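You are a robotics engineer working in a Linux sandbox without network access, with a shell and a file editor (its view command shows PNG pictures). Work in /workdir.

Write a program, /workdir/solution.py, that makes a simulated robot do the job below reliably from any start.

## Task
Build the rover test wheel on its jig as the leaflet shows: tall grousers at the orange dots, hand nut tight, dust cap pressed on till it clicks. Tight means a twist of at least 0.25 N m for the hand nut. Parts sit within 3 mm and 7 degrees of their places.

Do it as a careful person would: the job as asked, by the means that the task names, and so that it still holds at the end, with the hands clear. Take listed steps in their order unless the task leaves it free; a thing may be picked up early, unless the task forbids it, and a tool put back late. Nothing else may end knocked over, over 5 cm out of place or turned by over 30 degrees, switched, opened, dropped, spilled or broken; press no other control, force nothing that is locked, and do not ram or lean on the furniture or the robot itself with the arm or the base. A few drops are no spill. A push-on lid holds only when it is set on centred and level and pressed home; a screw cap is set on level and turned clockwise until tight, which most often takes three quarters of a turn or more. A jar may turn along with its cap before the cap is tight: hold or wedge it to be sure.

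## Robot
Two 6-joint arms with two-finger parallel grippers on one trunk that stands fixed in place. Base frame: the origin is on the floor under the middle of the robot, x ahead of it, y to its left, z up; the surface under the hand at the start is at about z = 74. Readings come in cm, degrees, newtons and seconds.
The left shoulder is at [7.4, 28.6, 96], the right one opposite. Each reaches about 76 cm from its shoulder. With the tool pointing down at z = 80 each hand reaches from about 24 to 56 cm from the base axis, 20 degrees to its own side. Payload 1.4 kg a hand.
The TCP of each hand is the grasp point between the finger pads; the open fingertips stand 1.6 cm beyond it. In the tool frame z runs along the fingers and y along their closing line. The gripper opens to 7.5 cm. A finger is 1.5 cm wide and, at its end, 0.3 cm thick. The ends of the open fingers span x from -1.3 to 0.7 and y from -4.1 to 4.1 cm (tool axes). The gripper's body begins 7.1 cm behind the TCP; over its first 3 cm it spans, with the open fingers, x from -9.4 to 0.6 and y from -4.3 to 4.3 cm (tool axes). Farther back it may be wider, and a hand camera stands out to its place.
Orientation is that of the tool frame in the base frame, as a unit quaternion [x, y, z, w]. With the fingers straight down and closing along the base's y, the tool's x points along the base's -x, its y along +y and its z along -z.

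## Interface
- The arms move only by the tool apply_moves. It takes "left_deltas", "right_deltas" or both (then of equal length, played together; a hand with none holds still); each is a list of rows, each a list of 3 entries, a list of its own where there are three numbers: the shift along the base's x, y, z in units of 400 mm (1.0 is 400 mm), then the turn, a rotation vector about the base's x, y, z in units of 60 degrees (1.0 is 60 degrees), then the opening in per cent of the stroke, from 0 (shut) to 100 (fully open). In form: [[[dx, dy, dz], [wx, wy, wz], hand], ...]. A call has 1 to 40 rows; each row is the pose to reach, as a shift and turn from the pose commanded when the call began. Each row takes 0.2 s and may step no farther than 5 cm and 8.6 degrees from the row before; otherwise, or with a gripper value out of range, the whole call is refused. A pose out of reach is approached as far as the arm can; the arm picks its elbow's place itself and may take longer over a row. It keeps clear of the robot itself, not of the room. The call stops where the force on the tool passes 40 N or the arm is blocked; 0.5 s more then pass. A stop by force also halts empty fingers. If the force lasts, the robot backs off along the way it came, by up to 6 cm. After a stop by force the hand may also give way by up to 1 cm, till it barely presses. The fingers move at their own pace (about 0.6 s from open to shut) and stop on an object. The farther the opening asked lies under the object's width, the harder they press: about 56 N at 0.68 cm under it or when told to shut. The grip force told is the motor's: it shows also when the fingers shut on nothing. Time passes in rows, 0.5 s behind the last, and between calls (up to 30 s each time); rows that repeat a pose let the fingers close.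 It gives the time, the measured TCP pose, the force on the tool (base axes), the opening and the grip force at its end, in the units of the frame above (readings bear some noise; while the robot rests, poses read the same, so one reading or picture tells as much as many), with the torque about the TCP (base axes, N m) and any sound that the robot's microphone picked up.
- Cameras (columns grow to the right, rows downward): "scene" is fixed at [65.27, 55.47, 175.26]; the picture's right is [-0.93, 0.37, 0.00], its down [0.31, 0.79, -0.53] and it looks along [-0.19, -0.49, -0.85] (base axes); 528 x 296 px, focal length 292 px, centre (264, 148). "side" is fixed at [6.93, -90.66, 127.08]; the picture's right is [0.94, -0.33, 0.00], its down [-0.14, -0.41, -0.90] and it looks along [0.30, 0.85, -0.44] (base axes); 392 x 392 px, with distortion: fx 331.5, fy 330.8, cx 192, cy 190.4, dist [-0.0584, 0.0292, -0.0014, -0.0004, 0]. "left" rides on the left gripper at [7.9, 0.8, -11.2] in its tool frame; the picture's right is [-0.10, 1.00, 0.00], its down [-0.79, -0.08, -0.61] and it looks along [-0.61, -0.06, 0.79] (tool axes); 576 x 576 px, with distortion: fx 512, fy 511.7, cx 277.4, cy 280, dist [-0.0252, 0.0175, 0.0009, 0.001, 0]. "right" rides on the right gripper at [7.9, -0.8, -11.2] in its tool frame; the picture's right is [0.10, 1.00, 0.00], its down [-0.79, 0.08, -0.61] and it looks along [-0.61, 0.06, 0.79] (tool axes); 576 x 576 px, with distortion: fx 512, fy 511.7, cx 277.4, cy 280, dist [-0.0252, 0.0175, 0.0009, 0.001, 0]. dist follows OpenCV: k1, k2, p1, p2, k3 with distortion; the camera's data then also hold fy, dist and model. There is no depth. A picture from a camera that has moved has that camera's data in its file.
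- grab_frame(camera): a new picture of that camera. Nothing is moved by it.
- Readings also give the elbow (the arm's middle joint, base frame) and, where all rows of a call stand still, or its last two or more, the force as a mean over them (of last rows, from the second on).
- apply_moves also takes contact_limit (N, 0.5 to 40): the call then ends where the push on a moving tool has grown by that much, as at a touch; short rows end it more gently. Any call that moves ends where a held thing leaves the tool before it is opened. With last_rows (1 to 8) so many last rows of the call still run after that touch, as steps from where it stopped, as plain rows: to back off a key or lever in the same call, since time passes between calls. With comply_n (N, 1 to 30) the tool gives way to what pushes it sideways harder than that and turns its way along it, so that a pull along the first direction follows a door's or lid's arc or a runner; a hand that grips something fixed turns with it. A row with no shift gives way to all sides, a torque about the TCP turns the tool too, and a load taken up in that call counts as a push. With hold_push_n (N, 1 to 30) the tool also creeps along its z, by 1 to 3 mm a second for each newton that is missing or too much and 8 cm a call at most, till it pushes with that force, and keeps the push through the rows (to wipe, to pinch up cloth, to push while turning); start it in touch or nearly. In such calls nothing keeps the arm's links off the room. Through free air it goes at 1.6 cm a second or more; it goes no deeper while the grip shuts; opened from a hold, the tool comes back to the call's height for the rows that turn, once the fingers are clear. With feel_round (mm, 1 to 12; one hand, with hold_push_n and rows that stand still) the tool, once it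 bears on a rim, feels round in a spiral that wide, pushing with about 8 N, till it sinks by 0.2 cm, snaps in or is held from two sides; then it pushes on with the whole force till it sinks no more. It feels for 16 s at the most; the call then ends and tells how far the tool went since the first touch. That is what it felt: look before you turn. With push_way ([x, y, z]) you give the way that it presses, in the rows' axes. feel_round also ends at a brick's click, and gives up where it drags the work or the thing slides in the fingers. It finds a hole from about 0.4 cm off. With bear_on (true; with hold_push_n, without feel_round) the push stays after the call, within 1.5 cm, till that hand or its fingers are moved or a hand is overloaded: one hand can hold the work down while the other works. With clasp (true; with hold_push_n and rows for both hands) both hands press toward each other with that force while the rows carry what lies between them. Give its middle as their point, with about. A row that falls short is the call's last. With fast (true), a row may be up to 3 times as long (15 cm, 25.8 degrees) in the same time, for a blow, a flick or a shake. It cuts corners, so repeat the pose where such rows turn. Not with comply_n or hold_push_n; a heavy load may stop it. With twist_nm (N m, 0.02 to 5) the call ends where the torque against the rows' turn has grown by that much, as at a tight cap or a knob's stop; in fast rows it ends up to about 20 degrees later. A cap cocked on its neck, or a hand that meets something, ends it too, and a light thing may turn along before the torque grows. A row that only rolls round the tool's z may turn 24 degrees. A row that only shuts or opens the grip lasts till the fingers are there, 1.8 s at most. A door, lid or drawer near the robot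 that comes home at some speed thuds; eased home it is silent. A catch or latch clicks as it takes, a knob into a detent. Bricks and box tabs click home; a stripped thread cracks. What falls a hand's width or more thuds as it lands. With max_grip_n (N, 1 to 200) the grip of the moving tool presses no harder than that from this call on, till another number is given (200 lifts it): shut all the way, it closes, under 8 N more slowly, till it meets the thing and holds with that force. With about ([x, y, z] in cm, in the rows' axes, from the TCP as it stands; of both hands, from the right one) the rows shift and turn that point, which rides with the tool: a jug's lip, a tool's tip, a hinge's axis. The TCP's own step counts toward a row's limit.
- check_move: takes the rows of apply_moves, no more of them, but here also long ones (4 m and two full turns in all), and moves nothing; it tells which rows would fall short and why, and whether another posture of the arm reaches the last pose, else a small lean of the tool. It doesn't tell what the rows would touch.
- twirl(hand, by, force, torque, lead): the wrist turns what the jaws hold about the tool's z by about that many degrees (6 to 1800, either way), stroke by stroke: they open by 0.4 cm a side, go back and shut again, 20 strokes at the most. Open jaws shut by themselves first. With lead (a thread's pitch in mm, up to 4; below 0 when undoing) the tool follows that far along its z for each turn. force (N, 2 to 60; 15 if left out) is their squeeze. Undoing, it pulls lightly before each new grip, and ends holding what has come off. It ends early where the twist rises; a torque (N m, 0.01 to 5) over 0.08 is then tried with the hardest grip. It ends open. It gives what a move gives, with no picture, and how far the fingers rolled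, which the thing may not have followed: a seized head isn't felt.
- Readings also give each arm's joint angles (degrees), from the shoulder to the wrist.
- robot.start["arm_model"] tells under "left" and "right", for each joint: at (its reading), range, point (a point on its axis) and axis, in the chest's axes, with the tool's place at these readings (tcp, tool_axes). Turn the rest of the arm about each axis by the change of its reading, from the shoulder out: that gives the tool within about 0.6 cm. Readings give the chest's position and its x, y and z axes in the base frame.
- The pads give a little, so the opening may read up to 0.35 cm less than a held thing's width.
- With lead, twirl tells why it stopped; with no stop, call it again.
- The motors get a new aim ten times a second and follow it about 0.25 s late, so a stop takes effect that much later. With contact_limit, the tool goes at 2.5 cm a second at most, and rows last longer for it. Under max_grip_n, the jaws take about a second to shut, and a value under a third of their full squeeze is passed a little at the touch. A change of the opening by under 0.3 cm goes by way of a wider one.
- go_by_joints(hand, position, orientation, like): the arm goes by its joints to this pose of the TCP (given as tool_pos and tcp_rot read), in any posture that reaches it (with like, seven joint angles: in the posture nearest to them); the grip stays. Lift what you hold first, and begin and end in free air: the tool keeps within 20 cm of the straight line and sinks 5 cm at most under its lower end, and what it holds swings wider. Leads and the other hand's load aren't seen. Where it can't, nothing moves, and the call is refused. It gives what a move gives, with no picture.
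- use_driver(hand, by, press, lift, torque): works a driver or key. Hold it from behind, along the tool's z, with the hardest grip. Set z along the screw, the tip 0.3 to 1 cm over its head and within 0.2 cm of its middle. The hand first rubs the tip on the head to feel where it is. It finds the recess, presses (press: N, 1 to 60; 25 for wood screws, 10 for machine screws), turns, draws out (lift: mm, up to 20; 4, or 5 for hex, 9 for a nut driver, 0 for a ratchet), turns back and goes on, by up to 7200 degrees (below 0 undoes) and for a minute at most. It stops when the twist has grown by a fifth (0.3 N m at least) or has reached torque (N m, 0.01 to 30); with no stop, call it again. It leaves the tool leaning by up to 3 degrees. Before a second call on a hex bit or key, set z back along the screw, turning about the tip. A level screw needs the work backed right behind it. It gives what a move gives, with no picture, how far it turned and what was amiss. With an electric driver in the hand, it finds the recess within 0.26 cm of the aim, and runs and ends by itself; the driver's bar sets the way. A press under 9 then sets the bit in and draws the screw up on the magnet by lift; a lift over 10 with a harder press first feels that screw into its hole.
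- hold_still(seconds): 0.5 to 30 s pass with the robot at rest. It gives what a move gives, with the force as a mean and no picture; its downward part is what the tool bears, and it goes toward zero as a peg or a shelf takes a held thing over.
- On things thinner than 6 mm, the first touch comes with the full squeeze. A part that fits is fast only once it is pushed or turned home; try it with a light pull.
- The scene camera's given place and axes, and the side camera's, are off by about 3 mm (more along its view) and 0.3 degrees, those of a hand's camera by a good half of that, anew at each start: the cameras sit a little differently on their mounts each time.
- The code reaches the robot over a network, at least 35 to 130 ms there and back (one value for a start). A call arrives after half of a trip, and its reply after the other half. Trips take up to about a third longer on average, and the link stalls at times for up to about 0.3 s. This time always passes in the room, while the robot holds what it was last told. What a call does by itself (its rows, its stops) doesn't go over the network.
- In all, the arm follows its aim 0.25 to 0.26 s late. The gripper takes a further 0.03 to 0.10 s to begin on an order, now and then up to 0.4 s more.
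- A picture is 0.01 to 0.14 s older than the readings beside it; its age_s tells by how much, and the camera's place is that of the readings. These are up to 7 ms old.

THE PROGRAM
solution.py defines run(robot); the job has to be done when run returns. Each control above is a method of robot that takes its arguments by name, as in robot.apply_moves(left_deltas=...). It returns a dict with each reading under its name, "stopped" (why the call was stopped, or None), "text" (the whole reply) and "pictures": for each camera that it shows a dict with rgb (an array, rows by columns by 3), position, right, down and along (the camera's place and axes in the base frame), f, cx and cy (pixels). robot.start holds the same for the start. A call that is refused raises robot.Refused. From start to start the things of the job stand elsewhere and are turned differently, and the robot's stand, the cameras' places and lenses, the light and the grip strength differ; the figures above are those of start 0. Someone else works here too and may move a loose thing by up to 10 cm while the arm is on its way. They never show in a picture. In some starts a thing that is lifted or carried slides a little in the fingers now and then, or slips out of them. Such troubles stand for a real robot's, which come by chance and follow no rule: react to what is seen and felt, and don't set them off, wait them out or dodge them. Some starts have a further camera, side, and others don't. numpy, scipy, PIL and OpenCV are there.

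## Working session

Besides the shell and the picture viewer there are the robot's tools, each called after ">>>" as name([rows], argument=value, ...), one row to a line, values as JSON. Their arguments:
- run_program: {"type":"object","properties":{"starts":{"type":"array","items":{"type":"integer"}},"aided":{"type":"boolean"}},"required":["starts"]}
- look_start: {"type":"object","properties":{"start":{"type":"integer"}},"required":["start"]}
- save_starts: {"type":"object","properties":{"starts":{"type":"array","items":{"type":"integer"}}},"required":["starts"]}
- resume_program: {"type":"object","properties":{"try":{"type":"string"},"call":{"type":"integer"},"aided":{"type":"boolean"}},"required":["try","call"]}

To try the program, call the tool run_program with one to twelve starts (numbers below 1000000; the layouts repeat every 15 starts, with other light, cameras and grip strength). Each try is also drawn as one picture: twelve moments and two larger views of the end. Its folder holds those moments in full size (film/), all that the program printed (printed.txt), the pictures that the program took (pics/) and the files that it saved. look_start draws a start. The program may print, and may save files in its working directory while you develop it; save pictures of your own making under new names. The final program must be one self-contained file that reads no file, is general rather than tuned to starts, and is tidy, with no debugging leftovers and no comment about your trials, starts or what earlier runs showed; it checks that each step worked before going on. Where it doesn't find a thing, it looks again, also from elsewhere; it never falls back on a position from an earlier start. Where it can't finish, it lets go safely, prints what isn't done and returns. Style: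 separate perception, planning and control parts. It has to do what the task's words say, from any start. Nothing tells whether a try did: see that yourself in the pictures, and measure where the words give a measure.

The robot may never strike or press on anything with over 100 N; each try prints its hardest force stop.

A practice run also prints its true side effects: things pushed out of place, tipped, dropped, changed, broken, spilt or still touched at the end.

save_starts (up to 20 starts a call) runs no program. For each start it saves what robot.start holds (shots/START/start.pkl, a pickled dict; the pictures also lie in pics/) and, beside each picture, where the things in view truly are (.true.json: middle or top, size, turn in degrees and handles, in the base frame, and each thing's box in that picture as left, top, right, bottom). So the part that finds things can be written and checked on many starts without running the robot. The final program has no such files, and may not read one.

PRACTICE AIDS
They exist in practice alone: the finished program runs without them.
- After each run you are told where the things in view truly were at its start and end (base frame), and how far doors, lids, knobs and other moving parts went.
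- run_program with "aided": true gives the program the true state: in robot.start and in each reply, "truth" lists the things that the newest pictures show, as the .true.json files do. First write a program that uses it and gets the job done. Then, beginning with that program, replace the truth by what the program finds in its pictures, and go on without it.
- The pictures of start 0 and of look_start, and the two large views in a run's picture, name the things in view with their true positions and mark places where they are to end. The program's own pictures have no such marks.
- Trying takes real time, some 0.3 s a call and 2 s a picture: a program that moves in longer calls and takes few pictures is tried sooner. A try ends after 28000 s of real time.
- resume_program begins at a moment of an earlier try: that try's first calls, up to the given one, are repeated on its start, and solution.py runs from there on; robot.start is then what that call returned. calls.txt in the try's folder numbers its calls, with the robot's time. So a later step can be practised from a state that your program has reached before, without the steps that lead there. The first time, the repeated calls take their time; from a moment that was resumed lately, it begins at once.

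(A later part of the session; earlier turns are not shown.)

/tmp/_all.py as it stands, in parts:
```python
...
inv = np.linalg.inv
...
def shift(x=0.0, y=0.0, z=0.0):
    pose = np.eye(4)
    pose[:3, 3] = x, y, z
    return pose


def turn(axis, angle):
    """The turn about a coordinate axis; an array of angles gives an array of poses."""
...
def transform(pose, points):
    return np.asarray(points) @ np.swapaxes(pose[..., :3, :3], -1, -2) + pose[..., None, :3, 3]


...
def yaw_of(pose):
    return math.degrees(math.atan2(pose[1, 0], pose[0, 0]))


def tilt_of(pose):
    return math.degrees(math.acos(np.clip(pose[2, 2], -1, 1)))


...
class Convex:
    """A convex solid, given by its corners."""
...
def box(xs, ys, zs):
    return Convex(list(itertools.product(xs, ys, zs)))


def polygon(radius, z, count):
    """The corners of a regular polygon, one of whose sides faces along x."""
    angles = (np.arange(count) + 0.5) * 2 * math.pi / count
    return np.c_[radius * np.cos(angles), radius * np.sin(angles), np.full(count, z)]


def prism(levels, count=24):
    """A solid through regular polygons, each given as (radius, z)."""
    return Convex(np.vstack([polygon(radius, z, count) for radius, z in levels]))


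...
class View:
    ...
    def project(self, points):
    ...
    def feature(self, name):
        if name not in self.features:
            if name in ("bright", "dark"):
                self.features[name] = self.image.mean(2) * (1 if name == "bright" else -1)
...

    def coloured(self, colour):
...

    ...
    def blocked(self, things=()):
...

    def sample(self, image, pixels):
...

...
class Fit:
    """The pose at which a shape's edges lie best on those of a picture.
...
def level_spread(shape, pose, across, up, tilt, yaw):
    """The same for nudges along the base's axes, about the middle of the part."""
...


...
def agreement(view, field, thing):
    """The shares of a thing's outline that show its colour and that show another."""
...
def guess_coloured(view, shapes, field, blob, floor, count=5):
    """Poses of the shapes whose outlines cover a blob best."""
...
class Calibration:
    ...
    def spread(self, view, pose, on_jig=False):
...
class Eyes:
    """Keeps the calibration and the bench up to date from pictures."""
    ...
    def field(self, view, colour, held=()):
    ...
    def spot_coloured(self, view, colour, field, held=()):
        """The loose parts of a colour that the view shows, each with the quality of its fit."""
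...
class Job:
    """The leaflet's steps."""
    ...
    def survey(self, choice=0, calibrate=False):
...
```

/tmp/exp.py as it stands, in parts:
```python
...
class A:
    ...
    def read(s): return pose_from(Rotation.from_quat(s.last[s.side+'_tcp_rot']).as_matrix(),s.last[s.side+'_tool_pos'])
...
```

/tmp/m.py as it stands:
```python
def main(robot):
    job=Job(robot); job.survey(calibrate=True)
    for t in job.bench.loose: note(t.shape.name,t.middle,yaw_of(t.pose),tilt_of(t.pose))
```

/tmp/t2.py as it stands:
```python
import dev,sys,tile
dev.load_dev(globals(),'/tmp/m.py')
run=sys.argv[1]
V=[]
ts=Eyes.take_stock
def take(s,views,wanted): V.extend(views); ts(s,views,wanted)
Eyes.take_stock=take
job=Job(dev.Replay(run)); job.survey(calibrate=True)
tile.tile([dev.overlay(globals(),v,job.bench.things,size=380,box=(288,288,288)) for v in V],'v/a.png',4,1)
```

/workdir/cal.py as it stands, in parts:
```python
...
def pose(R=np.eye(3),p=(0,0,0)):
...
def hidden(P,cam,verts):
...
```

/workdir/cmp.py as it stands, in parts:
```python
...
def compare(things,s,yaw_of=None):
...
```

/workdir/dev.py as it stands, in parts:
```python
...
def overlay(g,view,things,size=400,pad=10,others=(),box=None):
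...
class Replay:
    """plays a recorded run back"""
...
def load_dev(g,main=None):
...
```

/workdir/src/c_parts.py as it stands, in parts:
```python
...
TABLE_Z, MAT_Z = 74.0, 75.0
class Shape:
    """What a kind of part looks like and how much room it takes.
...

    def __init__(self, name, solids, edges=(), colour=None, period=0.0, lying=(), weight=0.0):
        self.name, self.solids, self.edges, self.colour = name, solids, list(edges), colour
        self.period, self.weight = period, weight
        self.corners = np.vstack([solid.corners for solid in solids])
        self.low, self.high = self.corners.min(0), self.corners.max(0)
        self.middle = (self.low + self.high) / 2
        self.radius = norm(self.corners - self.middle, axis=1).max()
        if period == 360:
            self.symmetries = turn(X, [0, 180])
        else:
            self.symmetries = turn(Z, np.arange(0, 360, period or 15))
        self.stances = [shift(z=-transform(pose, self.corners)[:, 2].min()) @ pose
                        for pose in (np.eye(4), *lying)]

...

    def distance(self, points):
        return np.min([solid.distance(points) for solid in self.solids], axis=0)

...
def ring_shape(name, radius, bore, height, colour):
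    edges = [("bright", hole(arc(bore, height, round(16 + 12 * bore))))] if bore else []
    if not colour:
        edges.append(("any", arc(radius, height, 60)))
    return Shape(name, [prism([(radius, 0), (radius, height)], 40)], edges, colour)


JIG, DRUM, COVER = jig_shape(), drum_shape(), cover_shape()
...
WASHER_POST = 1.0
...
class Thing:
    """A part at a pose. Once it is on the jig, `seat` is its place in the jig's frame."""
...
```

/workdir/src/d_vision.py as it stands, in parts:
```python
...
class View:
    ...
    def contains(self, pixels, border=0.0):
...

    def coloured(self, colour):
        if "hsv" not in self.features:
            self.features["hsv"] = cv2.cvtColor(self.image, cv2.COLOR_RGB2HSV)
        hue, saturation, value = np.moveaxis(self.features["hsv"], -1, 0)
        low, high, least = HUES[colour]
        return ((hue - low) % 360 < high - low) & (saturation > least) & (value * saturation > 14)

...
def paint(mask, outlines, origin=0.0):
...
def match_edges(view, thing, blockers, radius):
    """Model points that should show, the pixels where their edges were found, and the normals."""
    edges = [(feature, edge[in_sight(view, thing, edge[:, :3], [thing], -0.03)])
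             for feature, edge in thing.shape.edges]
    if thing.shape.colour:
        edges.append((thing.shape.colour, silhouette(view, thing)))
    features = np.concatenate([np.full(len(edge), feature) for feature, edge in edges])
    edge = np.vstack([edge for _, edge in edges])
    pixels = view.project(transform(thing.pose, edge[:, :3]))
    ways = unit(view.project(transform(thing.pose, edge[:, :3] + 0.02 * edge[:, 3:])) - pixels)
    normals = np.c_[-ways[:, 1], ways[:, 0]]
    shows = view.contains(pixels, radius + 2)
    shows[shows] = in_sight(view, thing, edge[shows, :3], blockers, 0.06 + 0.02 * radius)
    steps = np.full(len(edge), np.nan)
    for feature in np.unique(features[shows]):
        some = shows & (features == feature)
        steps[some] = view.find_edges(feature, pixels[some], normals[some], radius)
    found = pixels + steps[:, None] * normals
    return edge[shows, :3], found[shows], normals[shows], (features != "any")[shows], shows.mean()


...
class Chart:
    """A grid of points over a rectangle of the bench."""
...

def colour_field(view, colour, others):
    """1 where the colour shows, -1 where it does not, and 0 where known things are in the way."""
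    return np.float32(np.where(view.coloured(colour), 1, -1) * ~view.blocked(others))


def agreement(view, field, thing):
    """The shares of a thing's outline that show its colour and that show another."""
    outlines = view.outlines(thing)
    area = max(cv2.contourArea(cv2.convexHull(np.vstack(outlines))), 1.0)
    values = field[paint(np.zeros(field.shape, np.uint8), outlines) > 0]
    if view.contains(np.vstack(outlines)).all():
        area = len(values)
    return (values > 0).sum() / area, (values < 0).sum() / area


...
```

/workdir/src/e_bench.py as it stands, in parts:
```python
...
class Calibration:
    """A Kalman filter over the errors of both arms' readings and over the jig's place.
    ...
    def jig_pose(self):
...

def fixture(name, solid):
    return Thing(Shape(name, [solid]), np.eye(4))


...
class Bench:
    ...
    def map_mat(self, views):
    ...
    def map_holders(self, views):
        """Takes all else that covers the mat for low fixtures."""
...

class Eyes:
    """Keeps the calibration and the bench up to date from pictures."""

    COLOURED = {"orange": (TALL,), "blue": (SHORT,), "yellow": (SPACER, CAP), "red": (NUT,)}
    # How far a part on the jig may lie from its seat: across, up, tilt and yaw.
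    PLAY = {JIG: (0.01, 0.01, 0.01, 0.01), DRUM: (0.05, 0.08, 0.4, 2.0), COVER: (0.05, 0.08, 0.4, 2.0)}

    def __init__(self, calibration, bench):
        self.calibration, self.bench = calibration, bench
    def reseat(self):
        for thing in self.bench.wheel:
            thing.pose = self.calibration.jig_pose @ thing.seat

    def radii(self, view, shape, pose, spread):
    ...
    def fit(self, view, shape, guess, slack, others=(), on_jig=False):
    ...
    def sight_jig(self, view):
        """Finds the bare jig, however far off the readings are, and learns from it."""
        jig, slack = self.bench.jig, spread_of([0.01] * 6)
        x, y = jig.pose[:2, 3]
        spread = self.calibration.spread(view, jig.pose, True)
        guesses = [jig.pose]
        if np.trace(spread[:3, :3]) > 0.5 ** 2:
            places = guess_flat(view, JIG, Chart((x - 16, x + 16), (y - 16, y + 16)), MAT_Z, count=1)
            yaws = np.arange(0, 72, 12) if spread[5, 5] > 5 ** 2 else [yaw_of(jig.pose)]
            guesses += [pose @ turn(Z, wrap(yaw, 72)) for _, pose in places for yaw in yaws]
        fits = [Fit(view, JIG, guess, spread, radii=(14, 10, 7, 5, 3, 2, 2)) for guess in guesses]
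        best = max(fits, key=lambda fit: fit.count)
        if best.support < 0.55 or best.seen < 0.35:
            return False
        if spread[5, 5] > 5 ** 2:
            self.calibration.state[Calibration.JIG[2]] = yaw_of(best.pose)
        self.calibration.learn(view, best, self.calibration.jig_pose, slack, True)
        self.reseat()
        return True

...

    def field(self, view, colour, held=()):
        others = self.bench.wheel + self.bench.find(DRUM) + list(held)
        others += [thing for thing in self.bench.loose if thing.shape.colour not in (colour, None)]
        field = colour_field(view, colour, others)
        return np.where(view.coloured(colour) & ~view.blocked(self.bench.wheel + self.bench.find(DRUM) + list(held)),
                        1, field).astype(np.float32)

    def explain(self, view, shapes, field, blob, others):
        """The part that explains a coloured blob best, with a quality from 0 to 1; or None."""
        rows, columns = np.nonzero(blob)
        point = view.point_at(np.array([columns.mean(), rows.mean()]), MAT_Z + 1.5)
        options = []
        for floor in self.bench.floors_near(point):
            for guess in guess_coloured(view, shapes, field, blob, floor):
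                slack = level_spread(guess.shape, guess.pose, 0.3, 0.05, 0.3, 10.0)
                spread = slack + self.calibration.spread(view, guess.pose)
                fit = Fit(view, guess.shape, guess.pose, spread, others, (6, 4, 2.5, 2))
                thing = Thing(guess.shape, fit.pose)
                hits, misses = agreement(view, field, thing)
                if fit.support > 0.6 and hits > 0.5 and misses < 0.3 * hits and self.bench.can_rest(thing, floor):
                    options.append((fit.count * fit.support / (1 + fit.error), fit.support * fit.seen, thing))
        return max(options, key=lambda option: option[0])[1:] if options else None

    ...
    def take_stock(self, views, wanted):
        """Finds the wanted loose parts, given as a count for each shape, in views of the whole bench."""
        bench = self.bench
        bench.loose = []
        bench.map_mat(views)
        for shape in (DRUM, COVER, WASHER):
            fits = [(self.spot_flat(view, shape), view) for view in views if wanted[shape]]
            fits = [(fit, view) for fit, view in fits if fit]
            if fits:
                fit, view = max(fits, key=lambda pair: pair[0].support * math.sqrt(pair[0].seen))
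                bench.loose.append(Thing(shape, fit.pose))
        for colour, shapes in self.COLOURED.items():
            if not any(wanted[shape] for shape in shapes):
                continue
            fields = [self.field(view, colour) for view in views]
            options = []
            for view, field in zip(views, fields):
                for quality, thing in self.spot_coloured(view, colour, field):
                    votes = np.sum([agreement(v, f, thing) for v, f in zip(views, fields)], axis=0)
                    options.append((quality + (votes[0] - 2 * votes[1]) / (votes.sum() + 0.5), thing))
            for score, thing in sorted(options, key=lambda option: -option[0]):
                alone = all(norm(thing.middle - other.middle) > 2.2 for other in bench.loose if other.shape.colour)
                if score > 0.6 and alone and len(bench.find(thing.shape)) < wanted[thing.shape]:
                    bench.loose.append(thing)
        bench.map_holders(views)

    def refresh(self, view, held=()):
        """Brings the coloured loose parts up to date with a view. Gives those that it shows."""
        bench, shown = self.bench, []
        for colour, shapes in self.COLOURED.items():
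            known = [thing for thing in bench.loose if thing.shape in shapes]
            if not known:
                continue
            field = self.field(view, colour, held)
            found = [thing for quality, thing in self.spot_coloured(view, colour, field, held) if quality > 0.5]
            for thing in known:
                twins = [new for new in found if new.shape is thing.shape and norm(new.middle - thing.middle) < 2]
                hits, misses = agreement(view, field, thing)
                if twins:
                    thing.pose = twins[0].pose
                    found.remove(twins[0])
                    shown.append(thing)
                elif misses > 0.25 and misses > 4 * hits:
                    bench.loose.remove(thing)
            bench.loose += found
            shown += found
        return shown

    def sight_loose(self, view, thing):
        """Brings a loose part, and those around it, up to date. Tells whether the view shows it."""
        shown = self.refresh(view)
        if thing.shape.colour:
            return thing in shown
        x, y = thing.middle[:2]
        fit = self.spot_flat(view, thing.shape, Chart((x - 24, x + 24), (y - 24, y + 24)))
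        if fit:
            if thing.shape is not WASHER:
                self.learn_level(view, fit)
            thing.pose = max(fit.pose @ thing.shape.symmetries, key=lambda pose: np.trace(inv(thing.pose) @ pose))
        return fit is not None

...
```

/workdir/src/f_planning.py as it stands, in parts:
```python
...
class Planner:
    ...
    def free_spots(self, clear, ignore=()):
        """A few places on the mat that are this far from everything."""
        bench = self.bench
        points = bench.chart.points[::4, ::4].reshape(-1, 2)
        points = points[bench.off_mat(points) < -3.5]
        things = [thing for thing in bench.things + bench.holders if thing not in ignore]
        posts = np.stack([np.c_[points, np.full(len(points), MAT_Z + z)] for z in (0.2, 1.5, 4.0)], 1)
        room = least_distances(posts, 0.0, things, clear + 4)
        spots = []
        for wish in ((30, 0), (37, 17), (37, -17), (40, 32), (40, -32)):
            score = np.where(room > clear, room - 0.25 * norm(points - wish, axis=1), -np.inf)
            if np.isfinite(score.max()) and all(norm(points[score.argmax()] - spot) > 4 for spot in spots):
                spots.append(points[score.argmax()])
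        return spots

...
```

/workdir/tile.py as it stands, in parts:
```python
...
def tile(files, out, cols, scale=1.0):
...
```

View /workdir/v/a.png

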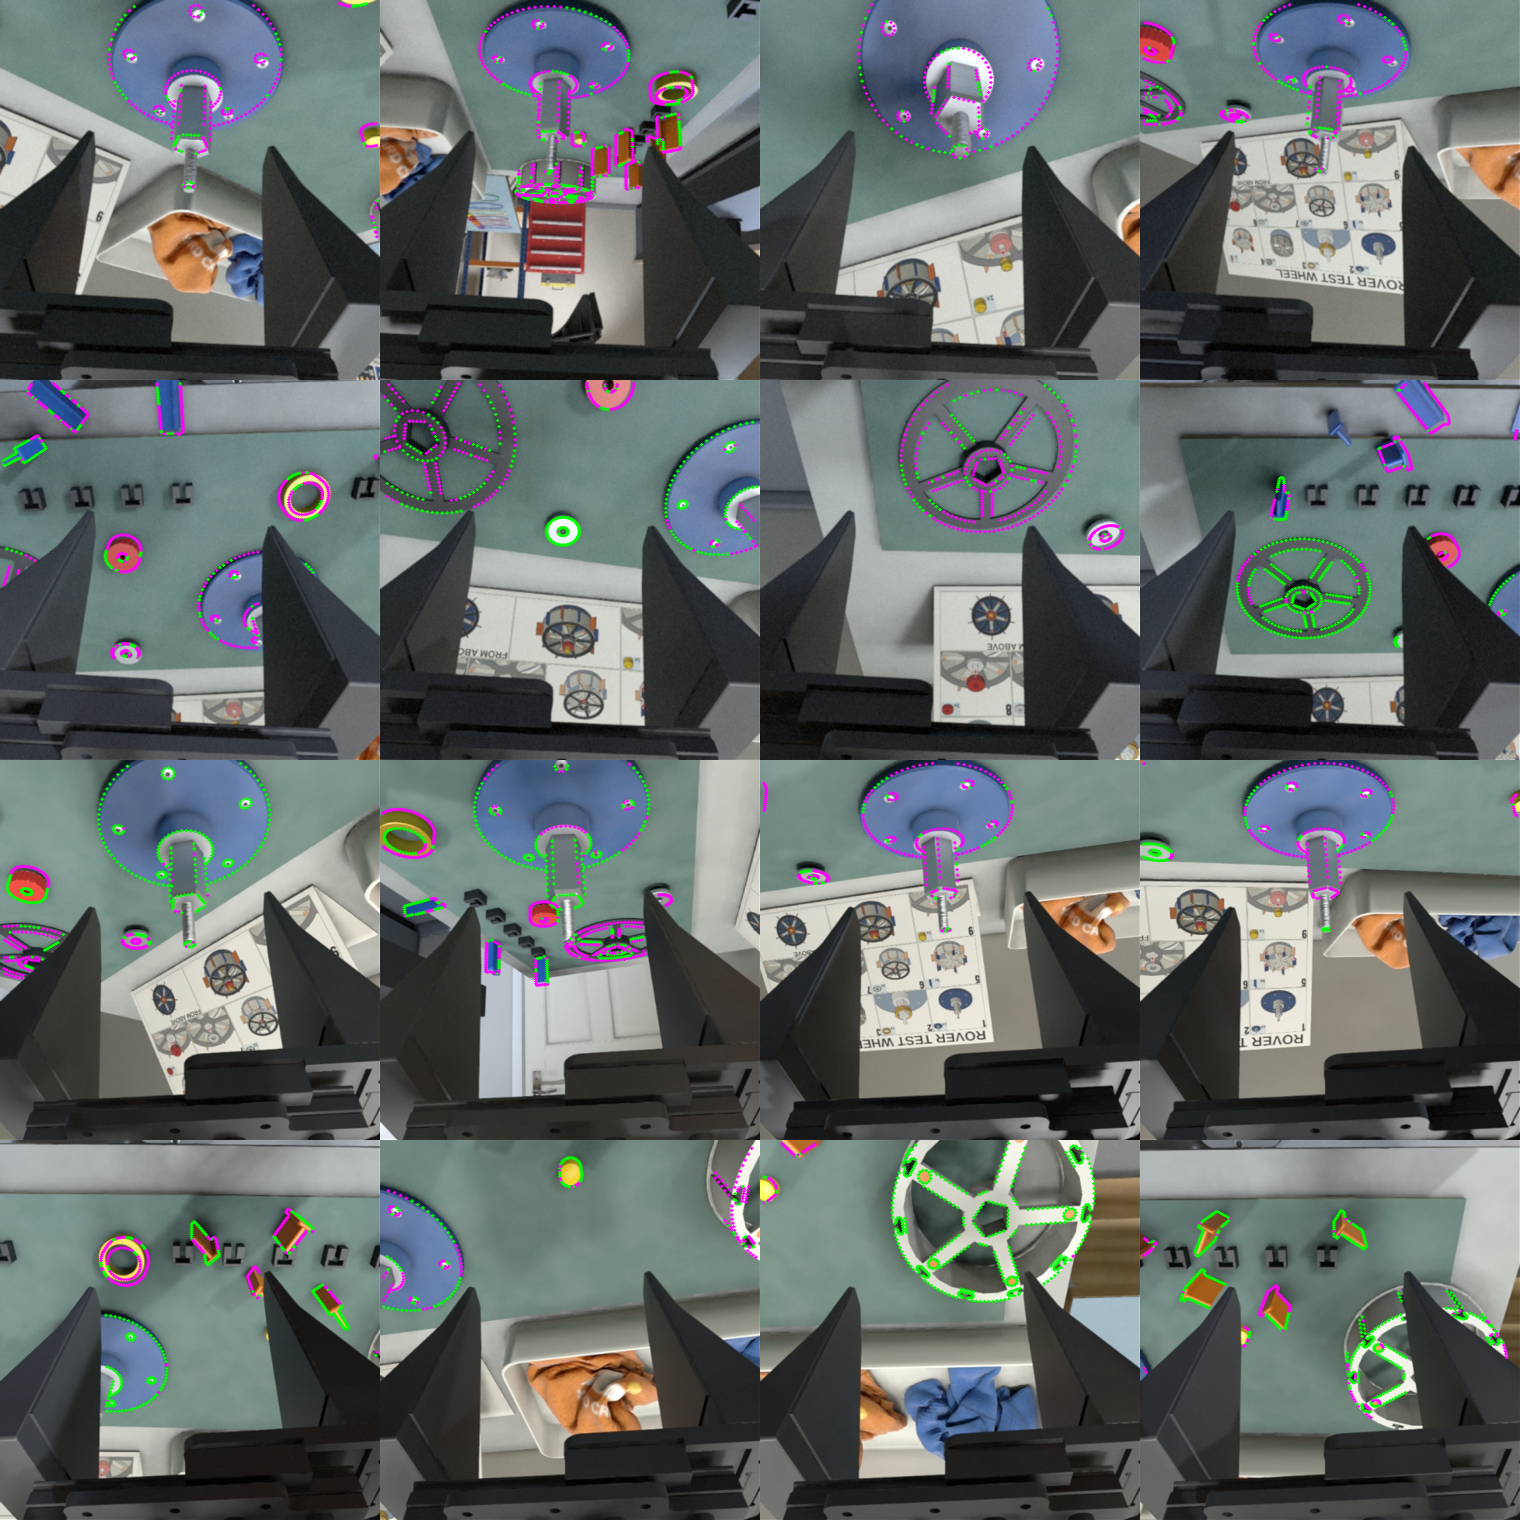

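```bash
cd /workdir && cat >> /tmp/t2.py <<'E'
import pickle
v=V[7]; v.coloured('blue'); hsv=v.features['hsv']
k=576/380
for (x,y) in [(1338-1140,425-380),(1345-1140,436-380),(1420-1140,405-380),(1392-1140,455-380),(1280-1140,500-380),(1505-1140,600-380),(1250-1140,480-380),(1250-1140,410-380)]:
    print(hsv[int(y*k)-1:int(y*k)+2,int(x*k)-1:int(x*k)+2].mean((0,1)))
m=v.coloured('blue')
tile.tile([np.uint8(v.image[:200,:,::-1]),np.uint8(np.dstack([m[:200]*255]*3))],'v/a.png',1,2)
E
python /tmp/t2.py 009_start3 2>&1 | tail -8
```

```text
[223.07   0.67 117.54]
[223.34   0.59 121.42]
[224.2    0.61 177.96]
[223.87   0.7   60.34]
[220.57   0.82 112.42]
[219.64   0.47 139.62]
[173.55   0.28  56.47]
[203.48   0.09 120.56]
```

View /workdir/v/a.png

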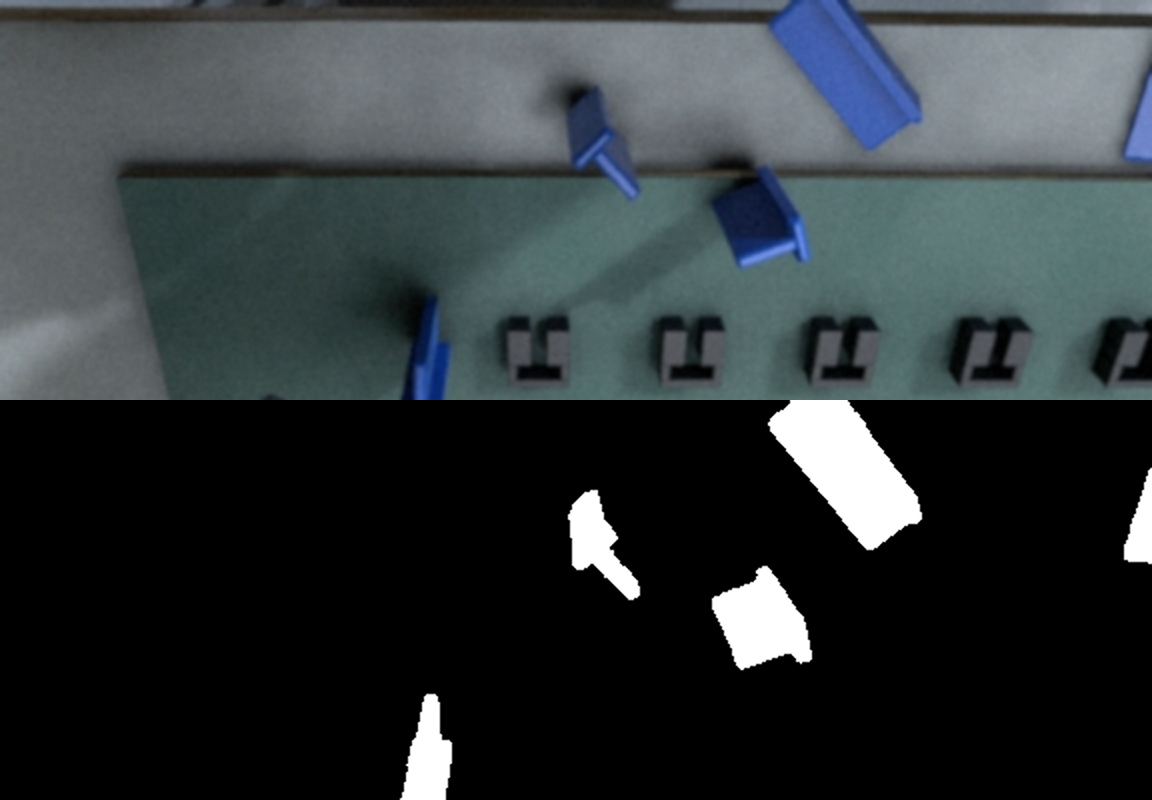

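```bash
cd /workdir && cat > /tmp/t3.py <<'E'
import dev,sys,tile
dev.load_dev(globals(),'/tmp/m.py')
run=sys.argv[1]; colour=sys.argv[2]
V=[]
ts=Eyes.take_stock
def take(s,views,wanted): V.extend(views); ts(s,views,wanted)
Eyes.take_stock=take
job=Job(dev.Replay(run)); job.survey(calibrate=True)
print(job.bench.mat.shape.low,job.bench.mat.shape.high, job.bench.jig.pose[:3,3])
for h in job.bench.holders: print('holder',h.shape.middle,h.shape.high-h.shape.low)
for k,v in enumerate(V):
    f=job.eyes.field(v,colour)
    for q,t in job.eyes.spot_coloured(v,colour,f):
        votes = np.sum([agreement(w, job.eyes.field(w,colour), t) for w in V], axis=0)
        print(k,'%.2f'%q,t.shape.name,t.middle,'%.0f %.0f'%(yaw_of(t.pose),tilt_of(t.pose)),votes)
E
python /tmp/t3.py 009_start3 blue 2>&1 | tail -40;  python /tmp/t3.py 009_start5 yellow 2>&1 | tail -32
```

```text
[ 22.63 -53.4   69.  ] [62.02 50.28 75.  ] [44.59 -7.09 75.  ]
holder [ 59.  -24.5  76. ] [ 4. 56.  2.]
holder [55.38 39.88 76.  ] [11.75 18.75  2.  ]
holder [31.38 44.25 76.  ] [14.75 10.5   2.  ]
holder [ 29.25 -21.88  76.  ] [2.   1.25 2.  ]
holder [ 29.25 -32.88  76.  ] [2.   1.25 2.  ]
4 0.81 short grouser [ 19.92 -28.98  74.43] -44 90 [1.72 0.23]
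4 0.68 short grouser [ 19.91 -18.04  74.46] -89 90 [1.69 0.19]
4 0.80 short grouser [ 23.7  -32.02  77.77] -68 0 [2.61 0.39]
7 0.76 short grouser [ 19.64 -29.49  74.46] -44 90 [1.67 0.2 ]
7 0.67 short grouser [ 23.28 -32.46  77.77] -52 0 [2.12 0.81]
7 0.84 short grouser [ 28.19 -43.1   77.77] 180 0 [1.78 0.22]
9 0.85 short grouser [ 20.23 -17.92  74.45] -87 90 [1.68 0.25]
9 0.95 short grouser [ 22.87 -33.95  76.69] -73 0 [1.25 1.45]
9 0.82 short grouser [ 28.92 -41.57  77.75] 174 0 [0.86 1.14]
[ 27.75 -47.5   69.  ] [67.75 56.75 75.  ] [51.37 -1.28 75.  ]
holder [40.13 50.12 76.  ] [22.75 11.25  2.  ]
holder [ 65.38 -19.12  76.  ] [ 2.75 54.75  2.  ]
holder [ 29.62 -17.38  76.  ] [ 1.75 58.25  2.  ]
holder [63.46 47.55 76.  ] [ 8.43 17.56  2.  ]
holder [35.75 30.5  76.  ] [3.  2.5 2. ]
holder [ 36.75 -22.5   76.  ] [2.5 2.5 2. ]
holder [ 40.88 -46.    76.  ] [3.25 1.   2.  ]
1 0.67 dust cap [41.62 16.52 75.8 ] 0 0 [1.91 0.35]
12 0.88 dust cap [41.65 16.35 75.83] 0 0 [1.97 0.42]
```

```bash
cd /workdir && cat > /tmp/t4.py <<'E'
import dev,sys,tile,pickle,warnings
warnings.simplefilter('ignore')
dev.load_dev(globals(),'/tmp/m.py')
ims=[]
for run in sys.argv[1:]:
    V=[]
    Eyes.take_stock=lambda s,views,wanted: V.extend(views)
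    job=Job(dev.Replay(run)); job.survey(calibrate=True)
    J=job.bench.jig.pose; print(run,J[:3,3],yaw_of(J))
    xs,ys=np.arange(-30,16,.125),np.arange(-52,52,.125)
    G=np.stack(np.meshgrid(ys,xs),-1)[...,::-1]
    P=transform(J,np.dstack([G,np.zeros(G.shape[:2])]))
    acc=np.zeros(G.shape[:2]+(3,)); n=np.zeros(G.shape[:2])
    for k,v in enumerate(V):
        if k%8<4: continue
        px=v.project(P); ok=v.sample(~v.blocked(),px)>.99
        im=v.sample(v.image,px); acc+=im*ok[...,None]; n+=ok
        g=v.sample(cv2.GaussianBlur(v.feature('green'),(0,0),1.2),px)
        mat=(G[...,0]>-21)&(G[...,0]<11)&(abs(G[...,1])<45); tab=(G[...,0]<-23)&(G[...,0]>-26)
        print(' ',k,np.percentile(g[ok&mat],[5,25,50,75]),np.percentile(g[ok&tab],[25,50,75]) if (ok&tab).sum()>100 else '')
    ims.append(np.uint8(np.clip(acc/np.maximum(n,1)[...,None]*1.3,0,255))[...,::-1])
tile.tile(ims,'v/a.png',2,1)
E
python /tmp/t4.py 009_start0 009_start1 009_start3 009_start5 2>&1 | tail -40
```

```text
009_start0 [45.71 -1.04 75.  ] 0.6720981602272473
  4 [-6.44  6.85 14.59 15.71] [2.05 2.2  2.34]
  5 [-5.31  2.3  15.36 16.49] 
  6 [ 1.36  9.54 15.07 16.27] 
  7 [-4.13 10.6  14.39 15.49] [1.98 2.31 2.8 ]
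  12 [-7.25  7.39 14.89 16.05] [2.34 2.49 2.64]
  13 [-6.08  7.97 16.07 17.07] 
  14 [ 3.67  5.76 15.91 17.  ] 
  15 [ 1.31  9.15 15.43 16.4 ] [2.39 2.56 2.76]
009_start1 [55.47  9.61 75.  ] 1.836230402411126
  4 [-10.49  10.21  12.27  13.  ] [0.58 0.74 0.89]
  5 [-10.14   3.19  12.7   13.45] 
  6 [-1.54 11.59 12.76 13.51] 
  7 [-10.11  10.85  12.24  13.03] [0.52 0.72 0.91]
  12 [-11.53  10.63  12.18  12.97] [0.63 0.87 1.08]
  13 [-11.37  11.54  12.9   13.68] 
  14 [ 1.52  5.25 12.73 13.7 ] 
  15 [-5.33  5.63 12.26 13.15] [0.8 1.  1.2]
009_start3 [44.59 -7.09 75.  ] 0.3909623822969086
  4 [-9.2  11.51 12.81 13.73] [0.41 0.88 1.19]
  5 [-8.88  0.02 12.96 14.04] 
  6 [-0.67  7.87 13.   14.  ] 
  7 [-8.62  8.52 12.36 13.42] [0.45 0.88 1.3 ]
  12 [-8.82 12.26 13.5  14.31] [1.38 1.52 1.66]
  13 [-8.73 12.83 14.19 14.92] 
  14 [ 2.62 12.67 14.21 15.11] 
  15 [-4.75  9.37 13.58 14.49] [1.5  1.62 1.74]
009_start5 [51.37 -1.28 75.  ] 0.5677069745754524
  4 [-11.37   9.28  12.53  13.83] [0.38 0.48 0.6 ]
  5 [-8.17  1.2  13.48 14.46] 
  6 [-0.06  8.88 13.22 14.34] 
  7 [-8.27  8.39 12.25 13.44] [0.24 0.41 0.73]
  12 [-10.35   8.99  13.21  14.36] [0.72 0.9  1.14]
  13 [-8.57  8.1  14.61 15.51] 
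  14 [ 2.73  4.74 14.38 15.49] 
  15 [ 0.33  8.33 13.64 14.75] [0.9  1.14 1.32]
```

View /workdir/v/a.png

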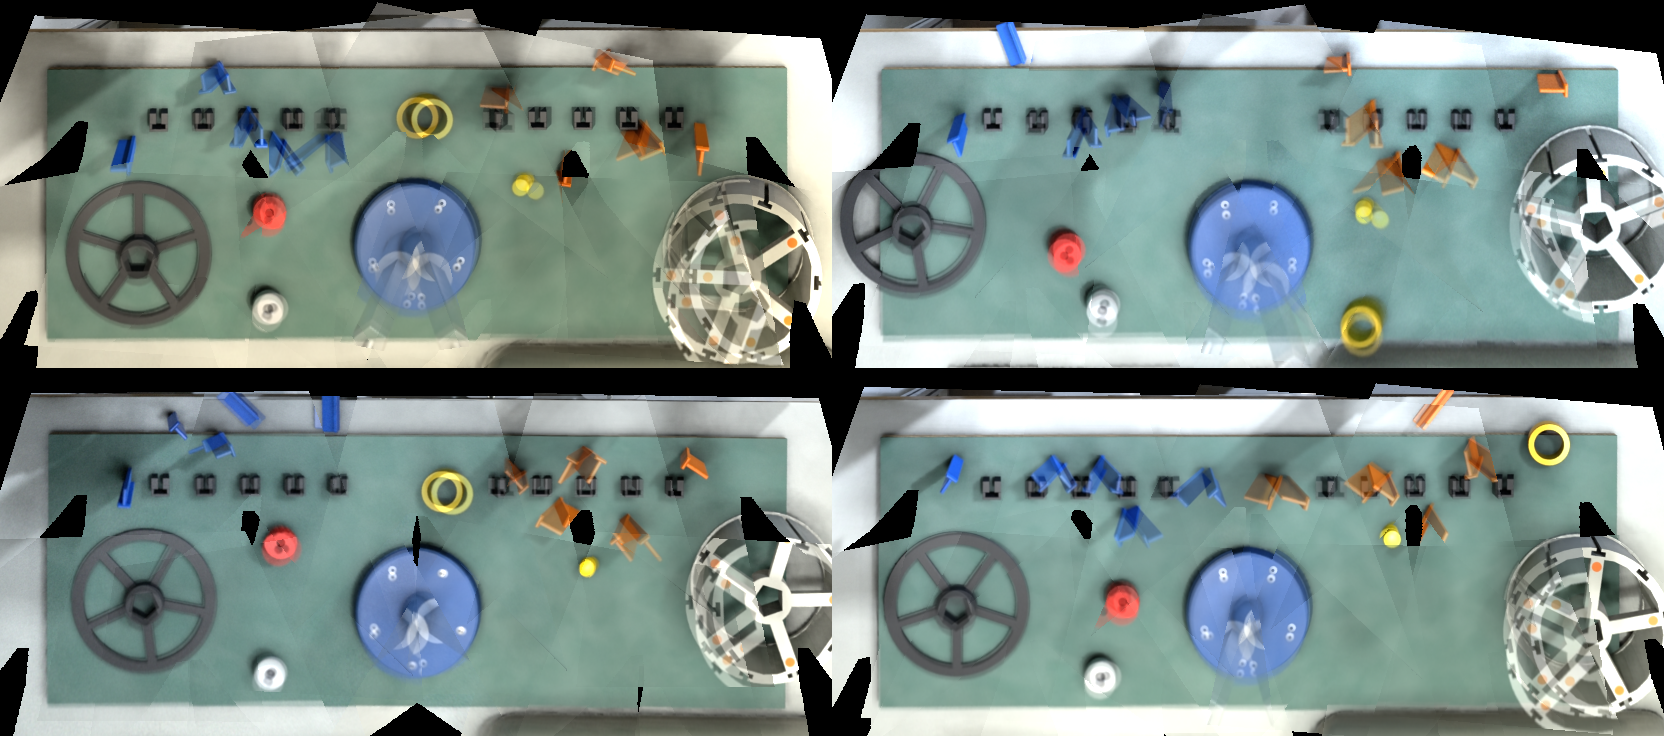

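```bash
cd /workdir && python - <<'E'
p='src/e_bench.py'; s=open(p).read()
a=s.index('def fixture(name, solid):'); b=s.index('class Eyes:')
s=s[:a]+'''def fixture(name, solid, seat=None):
    return Thing(Shape(name, [solid]), np.eye(4), seat)


class Bench:
    """All that is known to stand before the robot. The mat and its fittings go with the jig."""

    MAT_X, MAT_Y = (-21.8, 12.2), (-46.0, 46.0)

    def __init__(self, jig_pose):
        self.jig = Thing(JIG, jig_pose, seat=np.eye(4))
        self.mounted, self.loose = [], []
        x, y = jig_pose[:2, 3]
        self.chart = Chart((x - 32, x + 17), (y - 58, y + 58))
        self.floors = [fixture("mat", box(self.MAT_X, self.MAT_Y, (-6, 0)), shift()),
                       fixture("table", box((10, 130), (-90, 90), (60, TABLE_Z)))]
        holder = box((-1.3, 1.3), (-1.25, 1.25), (0, 2.0))
        self.fittings = [fixture("holder", holder, shift(-15.3, sign * (10 + 5.5 * k)))
                         for sign in (1, -1) for k in range(5)]
        self.post = fixture("washer's post", prism([(1.2, 0), (1.2, WASHER_POST)]), shift(8.0, -18.7))
        backdrop = Convex([(x, y, z) for x, z in ((13.2, -5), (13.2, 8), (30, 27), (70, 27), (70, -5)) for y in (-80, 80)])
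        self.furniture = [fixture("leaflet and tray", backdrop, shift()),
                          fixture("robot's platform", box((-10, 16.2), (-43.3, 43.3), (79.8, 86.2))),
                          fixture("robot's mast", box((-9, -1), (-4, 4), (86, 180)))]
        self.set_jig(jig_pose)

    def set_jig(self, pose):
        for thing in self.wheel + self.floors + self.fittings + self.furniture + [self.post]:
            if thing.seat is not None:
                thing.pose = pose @ thing.seat

    @property
    def wheel(self):
        return [self.jig, *self.mounted]

    @property
    def things(self):
        return self.wheel + self.loose

    def obstacles(self):
        return self.things + self.fittings + self.furniture

    def find(self, shape, among=None):
        return [thing for thing in (self.loose if among is None else among) if thing.shape is shape]

    def off_mat(self, points):
        """How far points lie beyond the mat's edge; below zero for those over the mat."""
        local = (np.asarray(points)[..., :2] - self.jig.pose[:2, 3]) @ self.jig.pose[:2, :2]
        low, high = np.transpose([self.MAT_X, self.MAT_Y])
        return np.maximum(low - local, local - high).max(-1)

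    def floors_near(self, point):
        beyond = self.off_mat(point)
        return [z for z, possible in ((MAT_Z, beyond < 3), (TABLE_Z, beyond > -3)) if possible]

    def can_rest(self, thing, floor):
        if floor == MAT_Z:
            return self.off_mat(thing.middle) < 0.7
        return -0.7 < self.off_mat(transform(thing.pose, thing.shape.corners)).min() < 12

    def zone(self, view):
        """The pixels in which loose parts are looked for."""
        mask = np.zeros(view.image.shape[:2], np.uint8)
        points = self.chart.points
        near = (self.off_mat(points) < 8) & (points[..., X] < self.jig.pose[X, 3] + self.MAT_X[1])
        for z in (TABLE_Z, MAT_Z + 3):
            pixels = self.chart.pixels(view, z)[near]
            mask[tuple(pixels[view.contains(pixels)].astype(int).T[::-1])] = 1
        return cv2.dilate(mask, np.ones((15, 15), np.uint8)) > 0


'''+s[b:]
s=s.replace('''        for thing in self.bench.wheel:
            thing.pose = self.calibration.jig_pose @ thing.seat
''','''        self.bench.set_jig(self.calibration.jig_pose)
''')
s=s.replace("        bench.map_mat(views)\n","").replace("        bench.map_holders(views)\n","")
s=s.replace("""            thing.pose = max(fit.pose @ thing.shape.symmetries, key=lambda pose: np.trace(inv(thing.pose) @ pose))
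""","""            thing.pose = thing.shape.turned_like(fit.pose, thing.pose)
""")
s=s.replace("thing.pose = twins[0].pose\n","thing.pose = thing.shape.turned_like(twins[0].pose, thing.pose)\n")
s=s.replace("self.calibration.state[Calibration.JIG[2]] = yaw_of(best.pose)","best.pose = JIG.turned_like(best.pose, jig.pose)\n            self.calibration.state[Calibration.JIG[2]] = yaw_of(best.pose)")
open(p,'w').write(s)
p='src/c_parts.py'; s=open(p).read()
s=s.replace('''    def distance(self, points):
        return np.min([solid''','''    def turned_like(self, pose, like):
        """Of the poses in which the part looks as it does at this one, the nearest to another."""
        if not self.period:
            return pose @ turn(Z, yaw_of(inv(pose) @ like))
        return max(pose @ self.symmetries, key=lambda twin: np.trace(like[:3, :3].T @ twin[:3, :3]))

    def distance(self, points):
        return np.min([solid''')
open(p,'w').write(s)
p='src/f_planning.py'; s=open(p).read()
s=s.replace("bench.things + bench.holders if","bench.things + bench.fittings + [bench.post] if")
open(p,'w').write(s)
p='src/d_vision.py'; s=open(p).read()
s=s.replace("(features != \"any\")[shows], shows.mean()","(features != \"any\")[shows], shows.sum() / max(len(shows), 1)")
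open(p,'w').write(s)
E
sed -i 's/^print(job.bench.mat.*//; s/^for h in job.bench.holders.*//' /tmp/t3.py
python /tmp/t3.py 009_start3 blue 2>&1 | tail -40;  python /tmp/t3.py 009_start5 yellow 2>&1 | tail -32
```

```text
4 0.81 short grouser [ 19.92 -28.98  74.43] -44 90 [1.72 0.23]
4 0.68 short grouser [ 19.91 -18.04  74.46] -89 90 [1.69 0.19]
4 0.80 short grouser [ 23.7  -32.02  77.77] -68 0 [2.61 0.39]
7 0.76 short grouser [ 19.64 -29.49  74.46] -44 90 [1.67 0.2 ]
7 0.67 short grouser [ 23.28 -32.46  77.77] -52 0 [2.12 0.81]
7 0.84 short grouser [ 28.19 -43.1   77.77] 180 0 [1.78 0.22]
9 0.85 short grouser [ 20.23 -17.92  74.45] -87 90 [1.68 0.25]
9 1.00 short grouser [ 22.95 -33.76  76.77] -66 0 [1.29 1.44]
9 0.82 short grouser [ 28.92 -41.57  77.75] 174 0 [0.86 1.14]
1 0.67 dust cap [41.62 16.52 75.8 ] 0 0 [1.91 0.35]
12 0.88 dust cap [41.65 16.35 75.83] 0 0 [1.97 0.42]
```

```bash
cd /workdir && cat > /tmp/t5.py <<'E'
import dev,sys,tile
dev.load_dev(globals(),'/tmp/m.py')
run=sys.argv[1]; colour=sys.argv[2]; k=int(sys.argv[3]); pt=np.array(eval(sys.argv[4]))
V=[]
Eyes.take_stock=lambda s,views,wanted: V.extend(views)
job=Job(dev.Replay(run)); job.survey(calibrate=True)
view=V[k]; e=job.eyes; field=e.field(view,colour)
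count, labels = cv2.connectedComponents(np.uint8(field > 0))
u=view.project(pt[None])[0]; r,c=np.nonzero(labels); i=np.argmin((c-u[0])**2+(r-u[1])**2); blob=labels==labels[r[i],c[i]]
print(u,blob.sum(),job.bench.zone(view)[blob].mean())
ims=[]
for floor in (75,74):
    for g in guess_coloured(view,e.COLOURED[colour],field,blob,floor):
        slack = level_spread(g.shape, g.pose, 0.3, 0.05, 0.3, 10.0)
        fit = Fit(view, g.shape, g.pose, slack + e.calibration.spread(view, g.pose), [], (6, 4, 2.5, 2))
        t=Thing(g.shape,fit.pose)
        print(floor,g.shape.name,g.middle,'%.0f %.0f'%(yaw_of(g.pose),tilt_of(g.pose)),'->',t.middle,'%.0f'%yaw_of(t.pose),'sup %.2f n %d'%(fit.support,fit.count),np.array(agreement(view,field,t)),job.bench.can_rest(t,floor))
        ims.append(dev.overlay(globals(),view,[t],size=250))
tile.tile(ims,'v/a.png',5,1)
E
python /tmp/t5.py 009_start5 yellow 15 "(30.3,35.8,76)"; python /tmp/t5.py 009_start3 blue 7 "(21.7,-37,77)"
```

```text
[356.34  97.32] 3508 1.0
75 hub spacer [30.03 35.84 75.8 ] 0 0 -> [30.05 35.89 75.77] -5 sup 0.94 n 116 [0.64 0.36] True
75 dust cap [31.51 34.77 75.85] 0 0 -> [31.23 34.84 75.82] -1 sup 0.27 n 10 [0.58 0.42] True
74 hub spacer [30.35 35.97 74.8 ] 0 0 -> [30.31 36.   74.99] -13 sup 0.84 n 102 [0.64 0.36] False
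74 dust cap [31.82 34.8  74.85] 0 0 -> [31.53 34.78 74.81] -1 sup 0.22 n 8 [0.6 0.4] False
[305.56  76.73] 903 1.0
75 short grouser [ 21.27 -37.3   77.78] 45 0 -> [ 21.25 -37.23  77.76] 44 sup 0.58 n 30 [0.71 0.29] False
75 short grouser [ 21.36 -37.21  77.78] 30 0 -> [ 21.24 -37.23  77.76] 44 sup 0.66 n 35 [0.72 0.28] False
75 short grouser [ 21.27 -37.21  77.78] 60 0 -> [ 21.24 -37.27  77.76] 46 sup 0.58 n 30 [0.72 0.28] False
75 short grouser [ 20.42 -37.79  77.78] -165 0 -> [ 20.26 -37.72  77.77] -174 sup 0.43 n 23 [0.67 0.33] False
75 short grouser [ 20.33 -37.61  77.78] 180 0 -> [ 20.22 -37.73  77.76] -176 sup 0.38 n 20 [0.67 0.33] False
74 short grouser [ 21.54 -37.16  76.78] 45 0 -> [ 21.57 -37.15  76.76] 46 sup 0.73 n 37 [0.74 0.26] True
74 short grouser [ 21.54 -37.16  76.78] 30 0 -> [ 21.55 -37.15  76.77] 44 sup 0.75 n 38 [0.76 0.24] True
74 short grouser [ 21.54 -37.25  76.78] 60 0 -> [ 21.57 -37.16  76.76] 46 sup 0.65 n 33 [0.75 0.25] True
74 short grouser [ 20.68 -37.73  76.78] -165 0 -> [ 20.45 -37.69  76.76] -176 sup 0.46 n 24 [0.69 0.31] True
74 short grouser [ 20.6  -37.56  76.78] 180 0 -> [ 20.44 -37.69  76.76] -176 sup 0.50 n 26 [0.69 0.31] True
```

View /workdir/v/a.png

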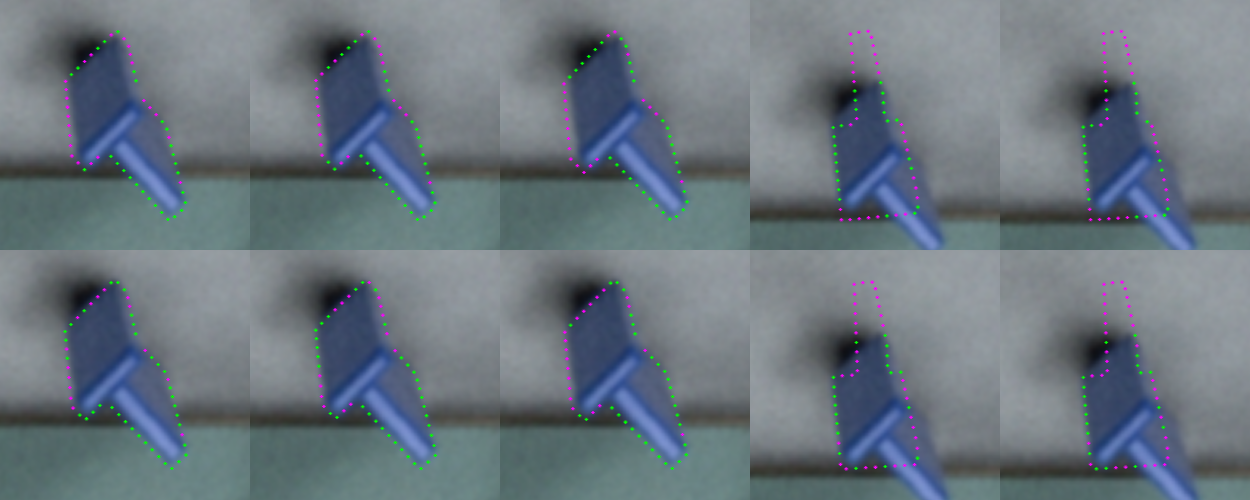

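```bash
cd /workdir && python - <<'E'
p='src/d_vision.py'; s=open(p).read()
s=s.replace('''    def coloured(self, colour):
        if "hsv"''','''    def coloured(self, colour, strictness=1.0):
        if "hsv"''')
s=s.replace("(saturation > least) & (value * saturation > 14)","(saturation > least * strictness) & (value * saturation > 14 * strictness)")
s=s.replace('''    """1 where the colour shows, -1 where it does not, and 0 where known things are in the way."""
    return np.float32(np.where(view.coloured(colour), 1, -1) * ~view.blocked(others))
''','''    """1 where the colour shows, -1 where it does not, and 0 where it is faint or hidden.

    The colour counts for nothing on the `hiding` things, and its lack for nothing on the others.
    """
    lacking = ~view.coloured(colour, 0.55) & ~view.blocked(others)
    return (np.float32(view.coloured(colour)) - lacking) * ~view.blocked(hiding)
''').replace("def colour_field(view, colour, others):","def colour_field(view, colour, hiding, others=()):")
s=s.replace('''    values = field[paint(np.zeros(field.shape, np.uint8), outlines) > 0]
    if view.contains(np.vstack(outlines)).all():
        area = len(values)
''','''    mask = paint(np.zeros(field.shape, np.uint8), outlines)
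    whole = view.contains(np.vstack(outlines)).all()
    if thing.shape.bore is not None:
        bore = np.float32(view.project(transform(thing.pose, thing.shape.bore)))
        mask -= mask & paint(np.zeros_like(mask), [bore])
        area -= cv2.contourArea(bore)
    values = field[mask > 0]
    area = max(len(values) if whole else area, 1)
''')
s=s.replace("    area = max(cv2.contourArea(cv2.convexHull(np.vstack(outlines))), 1.0)\n","    area = cv2.contourArea(cv2.convexHull(np.vstack(outlines)))\n")
open(p,'w').write(s)
p='src/c_parts.py'; s=open(p).read()
s=s.replace("period=0.0, lying=(), weight=0.0):","period=0.0, lying=(), weight=0.0, bore=None):")
s=s.replace("self.period, self.weight = period, weight","self.period, self.weight, self.bore = period, weight, bore")
s=s.replace("    return Shape(name, [prism([(radius, 0), (radius, height)], 40)], edges, colour)","    return Shape(name, [prism([(radius, 0), (radius, height)], 40)], edges, colour,\n                 bore=polygon(bore, height, 24) if bore else None)")
open(p,'w').write(s)
p='src/e_bench.py'; s=open(p).read()
a=s.index("    def field(self, view"); b=s.index("    def explain(")
s=s[:a]+'''    def field(self, view, colour, held=()):
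        others = [thing for thing in self.bench.loose if thing.shape.colour not in (colour, None)]
        return colour_field(view, colour, self.bench.wheel + self.bench.find(DRUM) + list(held), others)

'''+s[b:]
open(p,'w').write(s)
E
cat > /tmp/t6.py <<'E'
import dev,sys,cmp,time
dev.load_dev(globals(),'/tmp/m.py')
for run in sys.argv[1:]:
    t=time.process_time()
    job=Job(dev.Replay(run)); job.survey(calibrate=True)
    print(run,len(job.bench.loose),time.process_time()-t)
    import io,contextlib
    o=io.StringIO()
    with contextlib.redirect_stdout(o): cmp.compare([(t.shape.name,t.middle,yaw_of(t.pose),tilt_of(t.pose)) for t in job.bench.loose],int(run.split('start')[1]))
    print([l for l in o.getvalue().split('\n') if 'MISS' in l or 'EXTRA' in l])
E
python /tmp/t6.py 009_start0 009_start1 009_start3 009_start5
```

```text
009_start0 16 37.666279789
[]
009_start1 16 34.725135313
[]
009_start3 16 35.252988887
[]
009_start5 16 35.71089438699998
[]
```

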